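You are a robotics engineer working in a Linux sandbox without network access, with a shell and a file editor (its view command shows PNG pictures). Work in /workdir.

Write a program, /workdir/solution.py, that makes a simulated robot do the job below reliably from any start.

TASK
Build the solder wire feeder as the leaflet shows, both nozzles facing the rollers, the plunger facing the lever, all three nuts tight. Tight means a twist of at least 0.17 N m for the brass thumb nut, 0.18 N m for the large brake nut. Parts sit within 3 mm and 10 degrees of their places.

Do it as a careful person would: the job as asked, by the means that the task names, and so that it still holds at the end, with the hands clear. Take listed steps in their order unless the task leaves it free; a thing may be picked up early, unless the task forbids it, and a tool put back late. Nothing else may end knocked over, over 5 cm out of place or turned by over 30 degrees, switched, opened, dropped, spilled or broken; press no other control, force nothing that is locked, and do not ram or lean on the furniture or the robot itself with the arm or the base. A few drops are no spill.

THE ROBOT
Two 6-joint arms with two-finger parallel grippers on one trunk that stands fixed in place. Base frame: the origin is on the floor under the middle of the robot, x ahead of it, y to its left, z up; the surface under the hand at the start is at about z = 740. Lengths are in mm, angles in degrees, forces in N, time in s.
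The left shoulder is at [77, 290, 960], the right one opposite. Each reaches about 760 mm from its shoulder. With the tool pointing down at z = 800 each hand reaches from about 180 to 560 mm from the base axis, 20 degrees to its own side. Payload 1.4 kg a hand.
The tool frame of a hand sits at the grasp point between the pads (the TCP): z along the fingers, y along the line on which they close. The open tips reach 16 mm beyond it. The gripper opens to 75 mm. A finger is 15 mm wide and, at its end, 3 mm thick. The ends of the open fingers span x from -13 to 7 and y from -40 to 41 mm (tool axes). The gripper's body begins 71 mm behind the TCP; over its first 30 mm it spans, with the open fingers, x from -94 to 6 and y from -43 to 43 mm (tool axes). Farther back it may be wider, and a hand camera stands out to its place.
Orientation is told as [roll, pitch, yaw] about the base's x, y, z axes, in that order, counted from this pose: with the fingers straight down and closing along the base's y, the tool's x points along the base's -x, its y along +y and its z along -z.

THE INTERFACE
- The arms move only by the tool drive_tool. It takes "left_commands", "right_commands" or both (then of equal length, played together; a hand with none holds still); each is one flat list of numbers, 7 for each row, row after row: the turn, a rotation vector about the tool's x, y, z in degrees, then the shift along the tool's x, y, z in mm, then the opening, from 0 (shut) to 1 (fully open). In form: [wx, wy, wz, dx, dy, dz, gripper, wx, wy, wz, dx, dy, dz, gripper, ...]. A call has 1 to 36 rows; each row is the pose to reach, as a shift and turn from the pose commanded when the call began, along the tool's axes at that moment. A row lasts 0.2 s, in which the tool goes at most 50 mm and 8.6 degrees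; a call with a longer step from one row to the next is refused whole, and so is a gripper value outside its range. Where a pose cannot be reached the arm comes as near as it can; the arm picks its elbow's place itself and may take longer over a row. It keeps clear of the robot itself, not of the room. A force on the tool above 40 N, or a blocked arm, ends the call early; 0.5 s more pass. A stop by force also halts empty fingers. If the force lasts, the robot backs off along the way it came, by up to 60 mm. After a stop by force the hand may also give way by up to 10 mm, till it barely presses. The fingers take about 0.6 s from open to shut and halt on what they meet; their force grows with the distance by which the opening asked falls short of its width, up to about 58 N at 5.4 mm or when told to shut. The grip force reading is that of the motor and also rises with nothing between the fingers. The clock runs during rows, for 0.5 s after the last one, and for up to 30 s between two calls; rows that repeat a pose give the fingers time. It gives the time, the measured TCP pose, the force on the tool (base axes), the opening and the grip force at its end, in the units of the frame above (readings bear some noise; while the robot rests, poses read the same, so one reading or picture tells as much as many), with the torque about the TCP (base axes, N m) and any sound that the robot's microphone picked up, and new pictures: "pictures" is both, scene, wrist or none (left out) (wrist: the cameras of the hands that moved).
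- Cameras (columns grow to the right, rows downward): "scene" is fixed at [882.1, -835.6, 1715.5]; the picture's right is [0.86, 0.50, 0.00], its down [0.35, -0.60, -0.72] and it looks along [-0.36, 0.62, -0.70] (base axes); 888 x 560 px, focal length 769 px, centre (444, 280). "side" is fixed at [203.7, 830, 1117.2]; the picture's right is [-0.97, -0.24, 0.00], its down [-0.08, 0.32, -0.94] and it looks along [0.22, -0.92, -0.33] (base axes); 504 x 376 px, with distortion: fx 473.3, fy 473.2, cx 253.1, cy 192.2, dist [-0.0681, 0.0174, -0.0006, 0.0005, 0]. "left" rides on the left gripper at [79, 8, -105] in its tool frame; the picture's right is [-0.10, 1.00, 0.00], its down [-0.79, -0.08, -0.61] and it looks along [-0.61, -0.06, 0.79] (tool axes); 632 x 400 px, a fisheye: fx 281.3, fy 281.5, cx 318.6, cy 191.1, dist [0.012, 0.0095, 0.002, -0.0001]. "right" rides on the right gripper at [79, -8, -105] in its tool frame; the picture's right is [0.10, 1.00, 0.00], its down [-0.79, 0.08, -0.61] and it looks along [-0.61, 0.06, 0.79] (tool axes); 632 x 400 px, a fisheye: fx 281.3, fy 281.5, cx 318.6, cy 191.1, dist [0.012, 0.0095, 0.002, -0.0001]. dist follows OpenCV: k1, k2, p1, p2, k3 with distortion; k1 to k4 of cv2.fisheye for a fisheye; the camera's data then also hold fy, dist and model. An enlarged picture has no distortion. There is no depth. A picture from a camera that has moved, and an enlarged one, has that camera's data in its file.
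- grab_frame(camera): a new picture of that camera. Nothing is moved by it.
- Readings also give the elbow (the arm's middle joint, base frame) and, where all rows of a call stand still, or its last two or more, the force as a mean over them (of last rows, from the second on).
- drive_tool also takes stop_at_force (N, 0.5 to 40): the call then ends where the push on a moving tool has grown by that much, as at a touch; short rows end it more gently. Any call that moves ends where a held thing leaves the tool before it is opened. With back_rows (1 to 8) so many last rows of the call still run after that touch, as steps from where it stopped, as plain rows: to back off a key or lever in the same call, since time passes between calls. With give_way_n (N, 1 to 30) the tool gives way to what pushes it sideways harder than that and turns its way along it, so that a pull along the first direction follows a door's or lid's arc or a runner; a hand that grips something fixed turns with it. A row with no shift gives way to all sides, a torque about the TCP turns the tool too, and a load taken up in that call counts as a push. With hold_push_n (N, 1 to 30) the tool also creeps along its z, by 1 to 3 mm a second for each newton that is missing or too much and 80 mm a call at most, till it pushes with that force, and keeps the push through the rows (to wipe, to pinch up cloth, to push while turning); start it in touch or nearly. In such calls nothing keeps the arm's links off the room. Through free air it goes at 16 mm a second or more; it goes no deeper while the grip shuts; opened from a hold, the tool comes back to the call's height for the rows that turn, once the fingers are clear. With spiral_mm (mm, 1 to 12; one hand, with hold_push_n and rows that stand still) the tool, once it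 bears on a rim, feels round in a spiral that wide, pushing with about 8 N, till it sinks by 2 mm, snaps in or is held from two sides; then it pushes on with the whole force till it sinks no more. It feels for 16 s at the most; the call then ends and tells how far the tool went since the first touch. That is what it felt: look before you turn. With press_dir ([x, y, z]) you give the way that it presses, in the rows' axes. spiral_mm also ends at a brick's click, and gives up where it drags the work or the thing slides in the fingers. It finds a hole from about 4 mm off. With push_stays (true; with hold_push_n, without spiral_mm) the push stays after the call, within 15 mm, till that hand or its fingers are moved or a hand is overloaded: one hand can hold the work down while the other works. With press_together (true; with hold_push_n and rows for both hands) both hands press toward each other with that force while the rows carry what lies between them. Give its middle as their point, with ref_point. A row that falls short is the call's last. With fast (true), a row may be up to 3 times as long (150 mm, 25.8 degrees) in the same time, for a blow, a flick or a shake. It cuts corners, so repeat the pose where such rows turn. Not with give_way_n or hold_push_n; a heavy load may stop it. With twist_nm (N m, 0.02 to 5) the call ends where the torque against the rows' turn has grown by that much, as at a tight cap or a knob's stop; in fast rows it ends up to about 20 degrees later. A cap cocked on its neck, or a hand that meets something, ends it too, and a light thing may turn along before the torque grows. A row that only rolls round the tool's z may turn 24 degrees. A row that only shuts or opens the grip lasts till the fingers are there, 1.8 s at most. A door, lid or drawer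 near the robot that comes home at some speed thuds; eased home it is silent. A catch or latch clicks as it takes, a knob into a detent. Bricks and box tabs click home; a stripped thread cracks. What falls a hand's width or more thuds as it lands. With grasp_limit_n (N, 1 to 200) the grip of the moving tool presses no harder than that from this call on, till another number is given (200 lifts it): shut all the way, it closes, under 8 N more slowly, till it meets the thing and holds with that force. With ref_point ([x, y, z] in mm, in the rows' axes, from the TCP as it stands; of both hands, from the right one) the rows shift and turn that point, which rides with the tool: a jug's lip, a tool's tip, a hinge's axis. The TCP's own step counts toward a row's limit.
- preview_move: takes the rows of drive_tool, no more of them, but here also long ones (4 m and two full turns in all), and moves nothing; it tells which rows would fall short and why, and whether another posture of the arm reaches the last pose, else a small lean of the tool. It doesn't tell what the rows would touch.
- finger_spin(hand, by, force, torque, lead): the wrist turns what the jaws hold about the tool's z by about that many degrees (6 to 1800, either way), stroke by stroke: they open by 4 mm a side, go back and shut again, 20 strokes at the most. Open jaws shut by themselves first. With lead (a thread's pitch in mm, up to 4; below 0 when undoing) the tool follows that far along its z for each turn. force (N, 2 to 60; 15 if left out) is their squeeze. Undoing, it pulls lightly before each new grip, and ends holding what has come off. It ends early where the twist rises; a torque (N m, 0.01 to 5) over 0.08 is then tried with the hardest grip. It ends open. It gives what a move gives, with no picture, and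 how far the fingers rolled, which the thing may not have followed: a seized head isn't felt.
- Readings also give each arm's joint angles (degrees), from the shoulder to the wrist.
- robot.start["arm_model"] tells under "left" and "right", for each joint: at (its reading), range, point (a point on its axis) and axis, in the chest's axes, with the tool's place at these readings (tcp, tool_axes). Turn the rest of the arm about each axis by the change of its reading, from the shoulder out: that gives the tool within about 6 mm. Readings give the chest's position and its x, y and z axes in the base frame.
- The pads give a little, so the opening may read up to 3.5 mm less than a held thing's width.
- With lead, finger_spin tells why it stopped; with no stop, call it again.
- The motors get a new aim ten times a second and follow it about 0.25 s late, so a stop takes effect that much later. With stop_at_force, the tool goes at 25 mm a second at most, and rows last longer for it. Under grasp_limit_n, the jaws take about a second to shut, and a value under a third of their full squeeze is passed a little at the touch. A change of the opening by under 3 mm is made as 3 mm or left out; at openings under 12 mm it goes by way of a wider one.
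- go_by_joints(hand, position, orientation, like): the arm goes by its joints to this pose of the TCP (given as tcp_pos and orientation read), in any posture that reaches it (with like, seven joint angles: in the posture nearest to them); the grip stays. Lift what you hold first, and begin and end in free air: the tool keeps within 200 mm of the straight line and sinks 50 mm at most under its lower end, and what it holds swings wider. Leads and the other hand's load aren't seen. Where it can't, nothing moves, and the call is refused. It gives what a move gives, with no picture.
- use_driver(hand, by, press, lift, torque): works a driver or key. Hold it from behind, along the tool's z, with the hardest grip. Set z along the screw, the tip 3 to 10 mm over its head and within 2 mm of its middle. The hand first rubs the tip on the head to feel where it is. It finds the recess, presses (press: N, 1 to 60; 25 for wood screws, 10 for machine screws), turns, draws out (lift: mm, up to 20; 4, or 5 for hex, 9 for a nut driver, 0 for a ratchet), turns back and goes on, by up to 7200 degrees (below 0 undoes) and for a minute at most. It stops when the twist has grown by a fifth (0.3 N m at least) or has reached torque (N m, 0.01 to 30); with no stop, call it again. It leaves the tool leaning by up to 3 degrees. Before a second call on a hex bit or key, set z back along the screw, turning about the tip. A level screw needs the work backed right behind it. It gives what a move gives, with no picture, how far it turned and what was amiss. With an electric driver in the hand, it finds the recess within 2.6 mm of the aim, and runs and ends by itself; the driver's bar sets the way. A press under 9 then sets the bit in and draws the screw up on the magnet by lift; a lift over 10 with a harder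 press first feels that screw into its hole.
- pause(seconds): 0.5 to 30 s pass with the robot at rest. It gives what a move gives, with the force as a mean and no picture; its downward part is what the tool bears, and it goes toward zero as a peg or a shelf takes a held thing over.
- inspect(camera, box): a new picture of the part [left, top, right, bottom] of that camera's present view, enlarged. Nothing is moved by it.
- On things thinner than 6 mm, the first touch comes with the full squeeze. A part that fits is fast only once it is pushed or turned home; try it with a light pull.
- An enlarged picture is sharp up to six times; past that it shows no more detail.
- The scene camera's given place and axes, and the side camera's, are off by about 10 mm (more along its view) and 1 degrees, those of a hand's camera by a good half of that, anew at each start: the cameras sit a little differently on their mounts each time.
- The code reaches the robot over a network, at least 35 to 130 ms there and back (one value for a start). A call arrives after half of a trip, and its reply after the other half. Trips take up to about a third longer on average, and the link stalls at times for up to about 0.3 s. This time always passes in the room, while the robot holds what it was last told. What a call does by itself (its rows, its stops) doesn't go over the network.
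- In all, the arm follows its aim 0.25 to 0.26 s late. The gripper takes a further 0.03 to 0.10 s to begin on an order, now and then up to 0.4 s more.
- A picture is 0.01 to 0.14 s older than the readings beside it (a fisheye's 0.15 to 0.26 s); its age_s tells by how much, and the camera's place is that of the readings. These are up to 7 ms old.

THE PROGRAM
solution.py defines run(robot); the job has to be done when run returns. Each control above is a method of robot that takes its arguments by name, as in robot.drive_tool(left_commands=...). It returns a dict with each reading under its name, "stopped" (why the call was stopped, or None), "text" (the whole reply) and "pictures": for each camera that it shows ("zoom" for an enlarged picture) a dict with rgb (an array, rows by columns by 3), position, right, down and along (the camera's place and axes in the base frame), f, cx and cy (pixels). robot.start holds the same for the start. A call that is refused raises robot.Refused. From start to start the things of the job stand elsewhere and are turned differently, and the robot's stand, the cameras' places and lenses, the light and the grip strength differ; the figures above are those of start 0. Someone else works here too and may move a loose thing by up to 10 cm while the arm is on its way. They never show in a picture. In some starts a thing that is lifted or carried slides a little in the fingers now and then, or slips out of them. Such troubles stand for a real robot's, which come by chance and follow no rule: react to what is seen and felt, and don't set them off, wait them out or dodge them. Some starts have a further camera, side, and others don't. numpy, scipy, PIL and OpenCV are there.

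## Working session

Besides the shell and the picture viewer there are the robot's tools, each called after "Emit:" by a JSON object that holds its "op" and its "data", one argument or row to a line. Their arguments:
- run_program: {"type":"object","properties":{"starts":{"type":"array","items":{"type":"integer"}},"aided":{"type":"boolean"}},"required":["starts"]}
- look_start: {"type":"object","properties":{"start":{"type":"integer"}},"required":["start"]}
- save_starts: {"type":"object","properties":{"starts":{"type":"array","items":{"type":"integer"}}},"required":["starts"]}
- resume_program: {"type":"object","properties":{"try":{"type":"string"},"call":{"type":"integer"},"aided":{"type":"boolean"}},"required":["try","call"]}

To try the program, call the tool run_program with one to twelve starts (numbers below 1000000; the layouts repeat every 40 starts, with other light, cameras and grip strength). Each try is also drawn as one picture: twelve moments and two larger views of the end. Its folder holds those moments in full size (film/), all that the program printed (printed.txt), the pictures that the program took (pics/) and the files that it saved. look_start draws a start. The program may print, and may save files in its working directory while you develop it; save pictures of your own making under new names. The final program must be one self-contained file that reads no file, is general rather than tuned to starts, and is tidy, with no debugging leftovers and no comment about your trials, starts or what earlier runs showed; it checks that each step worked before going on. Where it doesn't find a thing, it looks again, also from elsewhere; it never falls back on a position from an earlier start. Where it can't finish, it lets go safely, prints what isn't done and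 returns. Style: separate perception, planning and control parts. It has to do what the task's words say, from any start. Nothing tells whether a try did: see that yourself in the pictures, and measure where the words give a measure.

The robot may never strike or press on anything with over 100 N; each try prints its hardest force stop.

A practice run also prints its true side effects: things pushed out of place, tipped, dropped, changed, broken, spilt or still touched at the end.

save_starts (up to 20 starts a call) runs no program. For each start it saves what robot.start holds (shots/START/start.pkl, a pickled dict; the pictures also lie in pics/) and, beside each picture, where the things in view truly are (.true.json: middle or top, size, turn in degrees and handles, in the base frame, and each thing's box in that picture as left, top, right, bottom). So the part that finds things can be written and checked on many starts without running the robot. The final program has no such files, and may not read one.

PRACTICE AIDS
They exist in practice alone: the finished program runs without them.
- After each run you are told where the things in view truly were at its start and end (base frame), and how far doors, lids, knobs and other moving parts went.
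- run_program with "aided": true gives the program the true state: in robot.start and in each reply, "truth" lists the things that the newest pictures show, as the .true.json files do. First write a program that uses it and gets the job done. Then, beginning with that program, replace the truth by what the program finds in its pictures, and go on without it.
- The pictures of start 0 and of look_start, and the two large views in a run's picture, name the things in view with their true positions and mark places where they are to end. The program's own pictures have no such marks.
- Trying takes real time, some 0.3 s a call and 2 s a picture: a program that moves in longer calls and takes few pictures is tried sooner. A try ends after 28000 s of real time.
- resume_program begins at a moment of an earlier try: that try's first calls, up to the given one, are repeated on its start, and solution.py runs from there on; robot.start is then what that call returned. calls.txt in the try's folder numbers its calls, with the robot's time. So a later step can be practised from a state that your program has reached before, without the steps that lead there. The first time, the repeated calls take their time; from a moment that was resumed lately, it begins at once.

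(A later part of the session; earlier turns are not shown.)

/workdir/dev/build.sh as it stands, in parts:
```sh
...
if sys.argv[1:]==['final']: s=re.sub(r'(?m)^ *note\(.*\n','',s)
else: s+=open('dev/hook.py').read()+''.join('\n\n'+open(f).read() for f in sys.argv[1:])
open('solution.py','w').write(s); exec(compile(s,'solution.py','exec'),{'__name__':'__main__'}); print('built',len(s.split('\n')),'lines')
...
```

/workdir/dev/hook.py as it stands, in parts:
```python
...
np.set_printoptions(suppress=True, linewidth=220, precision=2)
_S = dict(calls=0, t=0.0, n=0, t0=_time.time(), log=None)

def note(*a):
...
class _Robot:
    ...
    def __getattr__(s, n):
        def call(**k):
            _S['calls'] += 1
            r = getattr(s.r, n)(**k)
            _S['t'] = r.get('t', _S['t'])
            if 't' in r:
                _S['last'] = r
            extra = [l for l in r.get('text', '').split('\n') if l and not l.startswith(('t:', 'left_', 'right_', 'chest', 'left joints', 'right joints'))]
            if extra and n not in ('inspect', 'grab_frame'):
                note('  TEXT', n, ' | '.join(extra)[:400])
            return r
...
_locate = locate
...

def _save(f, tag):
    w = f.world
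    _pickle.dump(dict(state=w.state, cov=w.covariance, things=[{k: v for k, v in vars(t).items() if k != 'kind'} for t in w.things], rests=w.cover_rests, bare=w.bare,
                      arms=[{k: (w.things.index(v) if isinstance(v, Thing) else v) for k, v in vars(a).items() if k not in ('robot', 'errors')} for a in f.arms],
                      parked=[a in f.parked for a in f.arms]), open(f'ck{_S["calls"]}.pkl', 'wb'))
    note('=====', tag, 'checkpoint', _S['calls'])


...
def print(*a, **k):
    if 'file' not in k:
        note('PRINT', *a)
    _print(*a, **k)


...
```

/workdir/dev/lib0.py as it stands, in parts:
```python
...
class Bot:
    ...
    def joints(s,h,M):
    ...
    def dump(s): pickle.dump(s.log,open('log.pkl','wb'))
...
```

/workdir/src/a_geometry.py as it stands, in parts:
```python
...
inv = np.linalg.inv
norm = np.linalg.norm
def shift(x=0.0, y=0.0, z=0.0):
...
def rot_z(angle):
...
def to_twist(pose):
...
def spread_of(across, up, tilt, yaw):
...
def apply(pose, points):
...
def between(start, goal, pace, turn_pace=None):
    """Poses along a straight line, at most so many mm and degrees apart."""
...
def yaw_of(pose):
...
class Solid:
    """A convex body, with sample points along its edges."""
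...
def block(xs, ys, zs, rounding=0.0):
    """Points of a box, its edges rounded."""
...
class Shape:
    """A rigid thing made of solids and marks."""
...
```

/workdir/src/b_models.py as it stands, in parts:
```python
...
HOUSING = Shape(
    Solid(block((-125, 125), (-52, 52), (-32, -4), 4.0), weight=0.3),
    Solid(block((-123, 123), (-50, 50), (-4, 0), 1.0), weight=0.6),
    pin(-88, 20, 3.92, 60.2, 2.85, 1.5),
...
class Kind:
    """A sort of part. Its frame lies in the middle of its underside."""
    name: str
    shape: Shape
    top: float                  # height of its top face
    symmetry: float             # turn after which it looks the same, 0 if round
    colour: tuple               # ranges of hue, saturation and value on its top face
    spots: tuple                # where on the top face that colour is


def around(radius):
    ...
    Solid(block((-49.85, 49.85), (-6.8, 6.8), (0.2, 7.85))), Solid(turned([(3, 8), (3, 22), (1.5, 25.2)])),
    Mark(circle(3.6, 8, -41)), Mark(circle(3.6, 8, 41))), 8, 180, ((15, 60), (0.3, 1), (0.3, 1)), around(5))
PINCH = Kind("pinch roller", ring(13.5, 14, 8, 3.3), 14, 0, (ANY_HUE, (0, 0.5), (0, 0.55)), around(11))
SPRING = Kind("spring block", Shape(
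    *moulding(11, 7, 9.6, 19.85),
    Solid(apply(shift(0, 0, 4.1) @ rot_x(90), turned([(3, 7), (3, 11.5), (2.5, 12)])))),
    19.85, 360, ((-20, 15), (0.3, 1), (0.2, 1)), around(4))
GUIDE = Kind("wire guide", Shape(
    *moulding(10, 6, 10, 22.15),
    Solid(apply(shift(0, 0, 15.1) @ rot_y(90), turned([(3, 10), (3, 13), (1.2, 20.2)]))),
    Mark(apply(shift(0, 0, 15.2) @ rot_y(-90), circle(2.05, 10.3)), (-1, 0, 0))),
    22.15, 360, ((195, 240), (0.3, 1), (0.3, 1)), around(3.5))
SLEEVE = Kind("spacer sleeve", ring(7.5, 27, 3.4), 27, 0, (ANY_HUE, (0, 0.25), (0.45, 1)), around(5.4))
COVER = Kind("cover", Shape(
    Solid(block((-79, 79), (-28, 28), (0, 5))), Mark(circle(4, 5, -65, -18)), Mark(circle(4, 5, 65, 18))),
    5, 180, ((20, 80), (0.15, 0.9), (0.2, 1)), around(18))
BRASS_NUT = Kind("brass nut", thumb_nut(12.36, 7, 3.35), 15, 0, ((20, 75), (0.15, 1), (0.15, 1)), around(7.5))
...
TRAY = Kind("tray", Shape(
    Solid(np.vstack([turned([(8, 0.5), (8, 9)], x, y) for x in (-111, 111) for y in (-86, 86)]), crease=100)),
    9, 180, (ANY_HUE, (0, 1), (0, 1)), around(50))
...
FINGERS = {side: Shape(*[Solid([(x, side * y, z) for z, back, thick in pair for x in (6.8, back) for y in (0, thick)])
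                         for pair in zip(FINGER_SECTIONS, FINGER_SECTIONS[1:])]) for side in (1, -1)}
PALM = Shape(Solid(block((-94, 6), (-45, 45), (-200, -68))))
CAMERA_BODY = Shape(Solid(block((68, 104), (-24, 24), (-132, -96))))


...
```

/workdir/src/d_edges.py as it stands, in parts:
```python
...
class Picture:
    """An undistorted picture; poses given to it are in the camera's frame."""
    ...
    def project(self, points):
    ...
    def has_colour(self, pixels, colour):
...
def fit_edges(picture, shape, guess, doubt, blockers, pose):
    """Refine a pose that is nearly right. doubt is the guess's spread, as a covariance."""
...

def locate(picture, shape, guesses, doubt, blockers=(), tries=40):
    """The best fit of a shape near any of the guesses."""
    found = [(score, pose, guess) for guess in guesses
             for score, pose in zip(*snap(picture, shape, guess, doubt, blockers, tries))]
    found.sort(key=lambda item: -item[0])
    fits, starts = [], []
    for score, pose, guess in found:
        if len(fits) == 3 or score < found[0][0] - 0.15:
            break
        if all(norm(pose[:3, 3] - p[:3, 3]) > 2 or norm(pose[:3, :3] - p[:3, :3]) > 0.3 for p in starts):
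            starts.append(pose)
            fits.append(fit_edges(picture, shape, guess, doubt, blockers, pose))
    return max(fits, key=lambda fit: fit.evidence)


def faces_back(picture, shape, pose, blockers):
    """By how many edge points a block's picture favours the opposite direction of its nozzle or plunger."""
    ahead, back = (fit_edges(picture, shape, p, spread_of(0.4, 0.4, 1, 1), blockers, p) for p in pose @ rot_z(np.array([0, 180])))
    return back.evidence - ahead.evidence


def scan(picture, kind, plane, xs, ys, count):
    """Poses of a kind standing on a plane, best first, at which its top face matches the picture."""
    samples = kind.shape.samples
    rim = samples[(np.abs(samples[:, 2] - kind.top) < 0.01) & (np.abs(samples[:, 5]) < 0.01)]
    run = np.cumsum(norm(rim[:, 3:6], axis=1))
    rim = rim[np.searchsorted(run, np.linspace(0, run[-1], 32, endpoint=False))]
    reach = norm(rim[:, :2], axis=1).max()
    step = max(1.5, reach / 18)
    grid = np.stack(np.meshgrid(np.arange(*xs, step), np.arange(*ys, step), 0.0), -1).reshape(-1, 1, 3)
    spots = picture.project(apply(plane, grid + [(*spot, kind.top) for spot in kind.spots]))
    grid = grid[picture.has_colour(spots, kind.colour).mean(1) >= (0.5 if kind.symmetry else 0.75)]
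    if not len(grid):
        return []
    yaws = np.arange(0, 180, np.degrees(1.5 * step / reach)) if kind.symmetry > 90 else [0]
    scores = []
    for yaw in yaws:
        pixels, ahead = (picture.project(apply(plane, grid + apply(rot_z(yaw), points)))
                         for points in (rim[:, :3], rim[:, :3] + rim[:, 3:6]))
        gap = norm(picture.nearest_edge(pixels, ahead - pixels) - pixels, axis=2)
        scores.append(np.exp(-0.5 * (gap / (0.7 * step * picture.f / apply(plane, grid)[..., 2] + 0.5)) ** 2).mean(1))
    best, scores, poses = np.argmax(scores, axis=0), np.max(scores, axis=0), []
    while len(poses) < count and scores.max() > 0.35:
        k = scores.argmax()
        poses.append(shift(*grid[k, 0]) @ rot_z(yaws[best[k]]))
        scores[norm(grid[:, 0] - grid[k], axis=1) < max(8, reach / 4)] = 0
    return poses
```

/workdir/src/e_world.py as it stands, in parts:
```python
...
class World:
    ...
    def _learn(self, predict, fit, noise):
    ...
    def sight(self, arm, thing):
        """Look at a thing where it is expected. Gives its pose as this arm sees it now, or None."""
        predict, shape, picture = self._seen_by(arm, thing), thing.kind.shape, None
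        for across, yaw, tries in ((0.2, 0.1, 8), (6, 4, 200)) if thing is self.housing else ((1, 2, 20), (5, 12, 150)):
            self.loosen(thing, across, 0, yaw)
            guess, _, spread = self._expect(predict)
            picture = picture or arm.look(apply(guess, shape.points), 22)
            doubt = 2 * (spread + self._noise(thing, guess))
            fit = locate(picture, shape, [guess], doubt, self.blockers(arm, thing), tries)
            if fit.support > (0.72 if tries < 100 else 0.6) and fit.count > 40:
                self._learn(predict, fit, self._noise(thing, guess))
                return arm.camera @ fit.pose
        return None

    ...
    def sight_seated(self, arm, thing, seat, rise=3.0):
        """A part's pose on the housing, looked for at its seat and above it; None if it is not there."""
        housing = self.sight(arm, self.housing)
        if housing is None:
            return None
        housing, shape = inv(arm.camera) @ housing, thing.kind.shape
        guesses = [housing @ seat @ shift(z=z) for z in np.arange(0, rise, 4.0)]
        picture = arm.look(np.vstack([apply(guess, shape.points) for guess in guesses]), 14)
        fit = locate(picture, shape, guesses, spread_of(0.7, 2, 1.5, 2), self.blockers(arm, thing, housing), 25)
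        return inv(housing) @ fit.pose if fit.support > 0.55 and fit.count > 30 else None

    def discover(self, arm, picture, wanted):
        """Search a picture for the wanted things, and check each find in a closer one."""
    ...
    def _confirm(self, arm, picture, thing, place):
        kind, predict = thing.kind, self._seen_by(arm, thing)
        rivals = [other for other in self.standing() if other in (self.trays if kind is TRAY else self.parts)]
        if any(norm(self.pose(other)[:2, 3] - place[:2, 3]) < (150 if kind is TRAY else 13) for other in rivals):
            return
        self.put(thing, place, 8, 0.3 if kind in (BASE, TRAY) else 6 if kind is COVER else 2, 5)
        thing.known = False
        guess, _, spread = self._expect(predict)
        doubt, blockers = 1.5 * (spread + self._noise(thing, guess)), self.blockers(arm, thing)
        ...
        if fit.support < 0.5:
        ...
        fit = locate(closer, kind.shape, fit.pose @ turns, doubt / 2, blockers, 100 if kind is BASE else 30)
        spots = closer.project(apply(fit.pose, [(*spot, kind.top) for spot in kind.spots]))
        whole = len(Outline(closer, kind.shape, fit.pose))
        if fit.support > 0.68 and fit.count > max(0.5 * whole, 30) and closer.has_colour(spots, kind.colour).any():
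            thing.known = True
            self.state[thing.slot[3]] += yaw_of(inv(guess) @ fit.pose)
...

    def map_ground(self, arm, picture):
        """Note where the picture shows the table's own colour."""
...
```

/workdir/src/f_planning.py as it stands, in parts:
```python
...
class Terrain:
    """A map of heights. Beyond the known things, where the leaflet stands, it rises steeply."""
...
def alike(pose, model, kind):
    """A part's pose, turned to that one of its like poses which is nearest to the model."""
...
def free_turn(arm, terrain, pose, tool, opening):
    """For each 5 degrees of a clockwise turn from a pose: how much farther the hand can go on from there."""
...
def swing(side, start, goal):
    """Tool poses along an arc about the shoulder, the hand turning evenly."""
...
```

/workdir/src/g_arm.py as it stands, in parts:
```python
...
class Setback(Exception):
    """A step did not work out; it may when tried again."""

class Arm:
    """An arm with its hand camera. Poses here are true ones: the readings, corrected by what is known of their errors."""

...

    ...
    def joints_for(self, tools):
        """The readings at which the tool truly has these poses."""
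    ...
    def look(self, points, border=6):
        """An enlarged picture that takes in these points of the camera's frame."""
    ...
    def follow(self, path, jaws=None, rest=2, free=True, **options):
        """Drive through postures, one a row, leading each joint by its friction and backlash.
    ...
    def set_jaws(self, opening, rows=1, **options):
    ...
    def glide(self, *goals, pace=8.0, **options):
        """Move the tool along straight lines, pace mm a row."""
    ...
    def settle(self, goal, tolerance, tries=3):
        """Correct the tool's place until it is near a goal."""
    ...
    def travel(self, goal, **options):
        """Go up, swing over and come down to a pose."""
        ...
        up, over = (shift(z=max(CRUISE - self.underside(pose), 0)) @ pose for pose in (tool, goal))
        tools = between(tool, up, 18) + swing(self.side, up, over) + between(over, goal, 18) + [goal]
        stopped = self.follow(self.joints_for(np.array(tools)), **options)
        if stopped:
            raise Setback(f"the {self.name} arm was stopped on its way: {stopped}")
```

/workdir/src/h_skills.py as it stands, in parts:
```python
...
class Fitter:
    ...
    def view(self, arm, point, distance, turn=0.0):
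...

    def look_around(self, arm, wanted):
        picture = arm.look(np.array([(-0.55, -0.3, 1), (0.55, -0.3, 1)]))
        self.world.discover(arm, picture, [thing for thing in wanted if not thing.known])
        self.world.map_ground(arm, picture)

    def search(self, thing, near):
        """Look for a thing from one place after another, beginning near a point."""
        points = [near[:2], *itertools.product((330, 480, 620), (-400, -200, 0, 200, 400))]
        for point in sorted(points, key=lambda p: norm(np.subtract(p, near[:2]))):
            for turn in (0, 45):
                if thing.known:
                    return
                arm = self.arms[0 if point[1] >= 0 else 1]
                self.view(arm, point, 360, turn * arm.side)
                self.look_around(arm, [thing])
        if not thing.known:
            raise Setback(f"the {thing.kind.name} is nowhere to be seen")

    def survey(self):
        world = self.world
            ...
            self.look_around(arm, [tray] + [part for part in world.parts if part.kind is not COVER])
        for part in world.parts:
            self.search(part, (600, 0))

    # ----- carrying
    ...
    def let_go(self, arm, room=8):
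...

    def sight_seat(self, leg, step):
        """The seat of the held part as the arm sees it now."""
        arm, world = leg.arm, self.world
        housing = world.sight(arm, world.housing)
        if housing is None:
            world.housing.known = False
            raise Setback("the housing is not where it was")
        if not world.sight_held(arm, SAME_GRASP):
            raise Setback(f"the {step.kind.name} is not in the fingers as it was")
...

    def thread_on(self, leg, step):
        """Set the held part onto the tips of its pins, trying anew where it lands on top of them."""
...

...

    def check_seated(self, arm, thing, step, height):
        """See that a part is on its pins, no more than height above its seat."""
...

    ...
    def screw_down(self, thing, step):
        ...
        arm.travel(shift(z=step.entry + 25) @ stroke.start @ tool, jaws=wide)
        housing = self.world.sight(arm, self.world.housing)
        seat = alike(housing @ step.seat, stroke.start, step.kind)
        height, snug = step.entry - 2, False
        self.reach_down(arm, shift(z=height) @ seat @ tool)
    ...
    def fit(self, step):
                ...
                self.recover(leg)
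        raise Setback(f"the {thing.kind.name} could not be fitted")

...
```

```bash
cd /workdir && python3 - <<'PY'
import re
def sub(path, old, new, count=1):
    s=open(path).read()
    assert old in s, (path, old[:60])
    open(path,'w').write(s.replace(old,new,count))

B='src/b_models.py'
sub(B,"4.0), weight=0.3),\n    Solid(block((-123, 123), (-50, 50), (-4, 0), 1.0), weight=0.6),","4.0), weight=0.15),\n    Solid(block((-123, 123), (-50, 50), (-4, 0), 1.0), weight=0.3),")
sub(B,"    spots: tuple                # where on the top face that colour is\n","    spots: tuple                # where on the top face that colour is\n    holes: tuple = ((0, 0, 0),)  # where its pins go in\n")
sub(B,"8, 180, ((15, 60), (0.3, 1), (0.3, 1)), around(5))","8, 180, ((15, 60), (0.3, 1), (0.3, 1)), around(5),\n    ((-41, 0, 0), (41, 0, 0)))")
sub(B,"(0.2, 1)), around(4))","(0.2, 1)), around(4), ((-6, 0, 0), (6, 0, 0)))")
sub(B,"(0.3, 1)), around(3.5))","(0.3, 1)), around(3.5), ((-5, 0, 0), (5, 0, 0)))")
sub(B,"(0.2, 1)), around(18))","(0.2, 1)), around(18), ((-65, -18, 0), (65, 18, 0)))")
sub(B,"CAMERA_BODY = Shape(Solid(block((68, 104), (-24, 24), (-132, -96))))\n","")

D='src/d_edges.py'
sub(D,"norm(pose[:3, 3] - p[:3, 3]) > 2 or","norm(pose[:3, 3] - p[:3, 3]) > 1 or")
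s=open(D).read()
a=s.index("def faces_back"); b=s.index("def scan(")
s=s[:a]+'''def right_way_round(picture, kind, fit, blockers, margin):
    """A block's fit, turned round if its nozzle or plunger shows on the other side by a margin of edge points."""
    if kind not in (SPRING, GUIDE):
        return fit
    ahead, back = (fit_edges(picture, kind.shape, pose, spread_of(0.4, 0.4, 1, 1), blockers, pose)
                   for pose in fit.pose @ rot_z(np.array([0, 180])))
    note("    faces back", back.evidence - ahead.evidence)
    return back if back.evidence > ahead.evidence + margin else fit


'''+s[b:]
open(D,'w').write(s)

E='src/e_world.py'
sub(E,'''            fit = locate(picture, shape, [guess], doubt, self.blockers(arm, thing), tries)
            if fit.support > (0.72 if tries < 100 else 0.6) and fit.count > 40:
                self._learn(''','''            fit = locate(picture, shape, [guess], doubt, self.blockers(arm, thing), tries)
            fit = right_way_round(picture, thing.kind, fit, self.blockers(arm, thing), 12)
            if fit.support > (0.72 if tries < 100 else 0.6) and fit.count > 40:
                self.state[thing.slot[3]] += 180 * round(yaw_of(inv(guess) @ fit.pose) / 180)
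                self._learn(''')
sub(E,'''        fit = locate(picture, shape, guesses, spread_of(0.7, 2, 1.5, 2), self.blockers(arm, thing, housing), 25)
''','''        blockers = self.blockers(arm, thing, housing)
        fit = locate(picture, shape, guesses, spread_of(0.7, 2, 1.5, 2), blockers, 25)
        fit = right_way_round(picture, thing.kind, fit, blockers, 15)
''')
sub(E,'''        spots = closer.project(''','''        fit = right_way_round(closer, kind, fit, blockers, 0)
        spots = closer.project(''')
sub(E,'''        if fit.support > 0.68 and fit.count > max(0.5 * whole, 30) and closer.has_colour(spots, kind.colour).any():
''','''        if (fit.support > (0.77 if kind is TRAY else 0.68) and fit.count > max(0.5 * whole, 30)
                and closer.has_colour(spots, kind.colour).any()):
            note("found", kind.name, (arm.camera @ fit.pose)[:3, 3], fit.support, fit.count, whole)
''')

G='src/g_arm.py'
sub(G,'''        tools = between(tool, up, 18) + swing(self.side, up, over) + between(over, goal, 18) + [goal]
        stopped = self.follow(self.joints_for(np.array(tools)), **options)
''','''        tools = between(tool, up, 18) + swing(self.side, up, over) + between(over, goal, 18) + [goal] * 4
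        path = self.joints_for(np.array(tools))
        # A braking arm coasts through the play of its first joint: overshoot and ease back, so that the play is known.
        path[-7:, 0] += np.sign(path[-1, 0] - self.joints[0]) * np.array([0.6, 0.6, 0.6, 0.6, 0.4, 0.2, 0])
        stopped = self.follow(path, **options)
''')

H='src/h_skills.py'
s=open(H).read()
a=s.index("    def thread_on("); b=s.index("    def check_seated(")
s=s[:a]+'''    def misplacement(self, leg, step):
        """How far the held part is seen to be beside its seat, and above it."""
        seat = self.sight_seat(leg, step)
        pose = inv(seat) @ leg.arm.tool @ leg.arm.grasp
        return norm(pose[:2, 3]), apply(pose, step.kind.holes)[:, 2].max()

    def thread_on(self, leg, step, seat):
        """Lower the held part onto the tips of its pins. Tells whether they went in."""
        arm, tips = leg.arm, shift(z=step.entry) @ seat @ inv(leg.arm.grasp)
        arm.settle(shift(z=3) @ tips, 1.5, 2)
        arm.glide(shift(z=-4.5 if step.pitch else -6) @ tips, pace=2.5, free=False)
        note("plunge", to_twist(inv(seat @ shift(z=step.entry)) @ arm.tool @ arm.grasp), arm.force)
        if (tips - arm.tool)[2, 3] < (1 if step.pitch else 2.5):
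            return False
        beside, above = self.misplacement(leg, step)
        note("CONTACT", step.kind.name, beside, above - step.entry)
        return beside + above - step.entry < 0.2 and above - step.entry < -1 if step.pitch else above - step.entry < -3

    def push_home(self, leg, step, seat):
        """Slide the held part down its pins. Tells whether it got to its seat."""
        arm = leg.arm
        for _ in range(3):
            arm.glide(shift(z=-2) @ seat @ inv(arm.grasp), pace=3, free=False, stop_at_force=10)
            note("down", to_twist(inv(seat) @ arm.tool @ arm.grasp), arm.force)
            if (arm.tool @ arm.grasp - seat)[2, 3] < 1.5:
                break
        beside, above = self.misplacement(leg, step)
        note("BOTTOM", step.kind.name, beside, above)
        return beside < 3 and above < 2

    def start_thread(self, leg, step, seat):
        """Turn a nut that sits on the tip of its stud till the thread holds it. Tells whether it does."""
        arm, pose = leg.arm, shift(z=step.entry - 4) @ seat
        terrain = Terrain(self.world, arm.held)
        span = np.clip(free_turn(arm, terrain, pose, inv(arm.grasp), leg.grip.width + 8)[1][0], 20, 120)
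        self.turn(arm, pose, inv(arm.grasp), 0, span, 8, free=False)
        beside, above = self.misplacement(leg, step)
        note("STARTED", step.kind.name, span, beside, above - step.entry)
        if beside < 1.8 and above - step.entry < -1:
            return True
        self.turn(arm, pose, inv(arm.grasp), span, -10, 8, free=False)
        return False

    def insert(self, leg, thing, step):
        """Put the held part in its place, trying anew where it lands on top of its pins."""
        arm, finish = leg.arm, self.start_thread if step.pitch else self.push_home
        arm.travel(shift(z=step.entry + 9) @ leg.end @ inv(arm.grasp))
        seat = self.sight_seat(leg, step)
        for attempt in range(20):
            arm.glide(shift(z=step.entry + 3) @ seat @ inv(arm.grasp), pace=4)
            aside = apply(rot_z(137 * attempt), (np.clip(0.25 * (attempt - 3), 0, 1.6), 0, 0))
            seat = shift(*aside) @ self.sight_seat(leg, step)
            if self.thread_on(leg, step, seat) and finish(leg, step, seat):
                note("INSERTED", step.kind.name, attempt + 1)
                self.let_go(arm)
                arm.set_jaws(60)
                return self.check_seated(arm, thing, step, step.entry if step.pitch else 2.2)
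        raise Setback(f"the {step.kind.name} does not go onto its place")

'''+s[b:]

a=s.index("    def look_around("); b=s.index("    def survey(")
s=s[:a]+'''    def look_around(self, arm, wanted):
        picture = arm.look(np.array([(-0.55, -0.3, 1), (0.55, -0.3, 1)]))
        self.world.discover(arm, picture, [thing for thing in wanted if not thing.known])
        self.world.map_ground(arm, picture)

    def search(self, thing, *likely):
        """Look for a thing from one place after another: at the likely points, then ever farther from the first."""
        grid = itertools.product((330, 480, 620), (-400, -200, 0, 200, 400))
        points = [*likely, *sorted(grid, key=lambda point: norm(np.subtract(point, likely[0])))]
        for point, turn in itertools.product(points, (0, 45)):
            if thing.known:
                return
            arm = self.arms[0 if point[1] >= 0 else 1]
            self.view(arm, point, 340, turn * arm.side)
            self.look_around(arm, self.world.things if self.world.housing.known else [thing])
        if not thing.known:
            raise Failure(f"the {thing.kind.name} is nowhere to be seen")

'''+s[b:]
s=s.replace('''        for part in world.parts:
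            self.search(part, (600, 0))
''','''        trays = [world.pose(tray)[:2, 3] for tray in world.trays if tray.known]
        for part in sorted(world.parts, key=lambda part: part.kind is not COVER):
            self.search(part, *(trays if trays and part.kind is not COVER else [(600, 0)]))
''')
s=s.replace('''        housing = world.sight(arm, world.housing)
        if housing is None:
            world.housing.known = False
            raise Setback("the housing is not where it was")
        if not world''','''        housing = self.sight_housing(arm)
        if not world''')
s=s.replace('''    def sight_seat(self''','''    def sight_housing(self, arm):
        housing = self.world.sight(arm, self.world.housing)
        if housing is None:
            self.world.housing.known = False
            raise Setback("the housing is not where it was")
        return housing

    def sight_seat(self''')
s=s.replace('''        housing = self.world.sight(arm, self.world.housing)
        seat = alike(housing @ step.seat, stroke.start, step.kind)
''','''        seat = alike(self.sight_housing(arm) @ step.seat, stroke.start, step.kind)
''')
s=s.replace('''        raise Setback(f"the {thing.kind.name} could not be fitted")''','''        raise Failure(f"the {thing.kind.name} could not be fitted")''')
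open(H,'w').write(s)
sub(G,'''class Arm:''','''class Failure(Exception):
    """The job cannot be finished."""


class Arm:''')

K='dev/hook.py'
s=open(K).read()
a=s.index("def locate("); b=s.index("def _save(")
s=s[:a]+'''def _name(shape):
    for k, v in globals().items():
        if isinstance(v, Kind) and v.shape is shape:
            return k
    return {id(FINGERS[1]): 'F+', id(FINGERS[-1]): 'F-', id(PALM): 'PALM'}.get(id(shape), 'other')


def locate(pic, shape, guesses, doubt, blockers=(), tries=40):
    fit = _locate(pic, shape, guesses, doubt, blockers, tries)
    name = _name(shape)
    import sys
    who = sys._getframe(1).f_code.co_name
    if who == '_confirm' and fit.support < 0.5:
        return fit
    _S['n'] += 1
    with open('fits.pkl', 'ab') as out:
        _pickle.dump(dict(n=_S['n'], call=pic.call, shot=pic.shot, who=who, name=name, guesses=np.array(guesses), doubt=doubt, tries=tries, pose=fit.pose, support=fit.support, count=fit.count,
                          blockers=[(_name(s), p, m) for s, p, m in blockers]), out)
    note(f"    fit#{_S['n']} {who} {name} s={fit.support:.2f} n={fit.count}")
    return fit


_pinit = Picture.__init__


def _pinit2(self, data):
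    _pinit(self, data)
    _S['shot'] = _S.get('shot', 0) + 1
    self.call, self.shot = _S['calls'], _S['shot']


Picture.__init__ = _pinit2


'''+s[b:]
s=s.replace('''            _S['calls'] += 1
''','''            _S['calls'] += 1
            if _time.time() - _S['t0'] > _LIMIT or _S.get('setbacks', 0) > 12:
                raise RuntimeError('dev abort')
''')
s=s.replace("        note('PRINT', *a)\n","        note('PRINT', *a)\n        _S['setbacks'] = _S.get('setbacks', 0) + 1\n")
s=s.replace("_S = dict(","_LIMIT = 3300\n_S = dict(")
open(K,'w').write(s)
PY
dev/build.sh; ls runs/021_start0/pics | sed -n 6,14p;  ls runs/021_start0/pics | tail -3; grep -c inspect runs/021_start0/calls.txt
```

```text
built 1766 lines
000_scene.png
000_side.json
000_side.png
004_zoom.json
004_zoom.png
005_zoom.json
005_zoom.png
006_zoom.json
006_zoom.png
752_zoom.png
753_zoom.json
753_zoom.png
199
```

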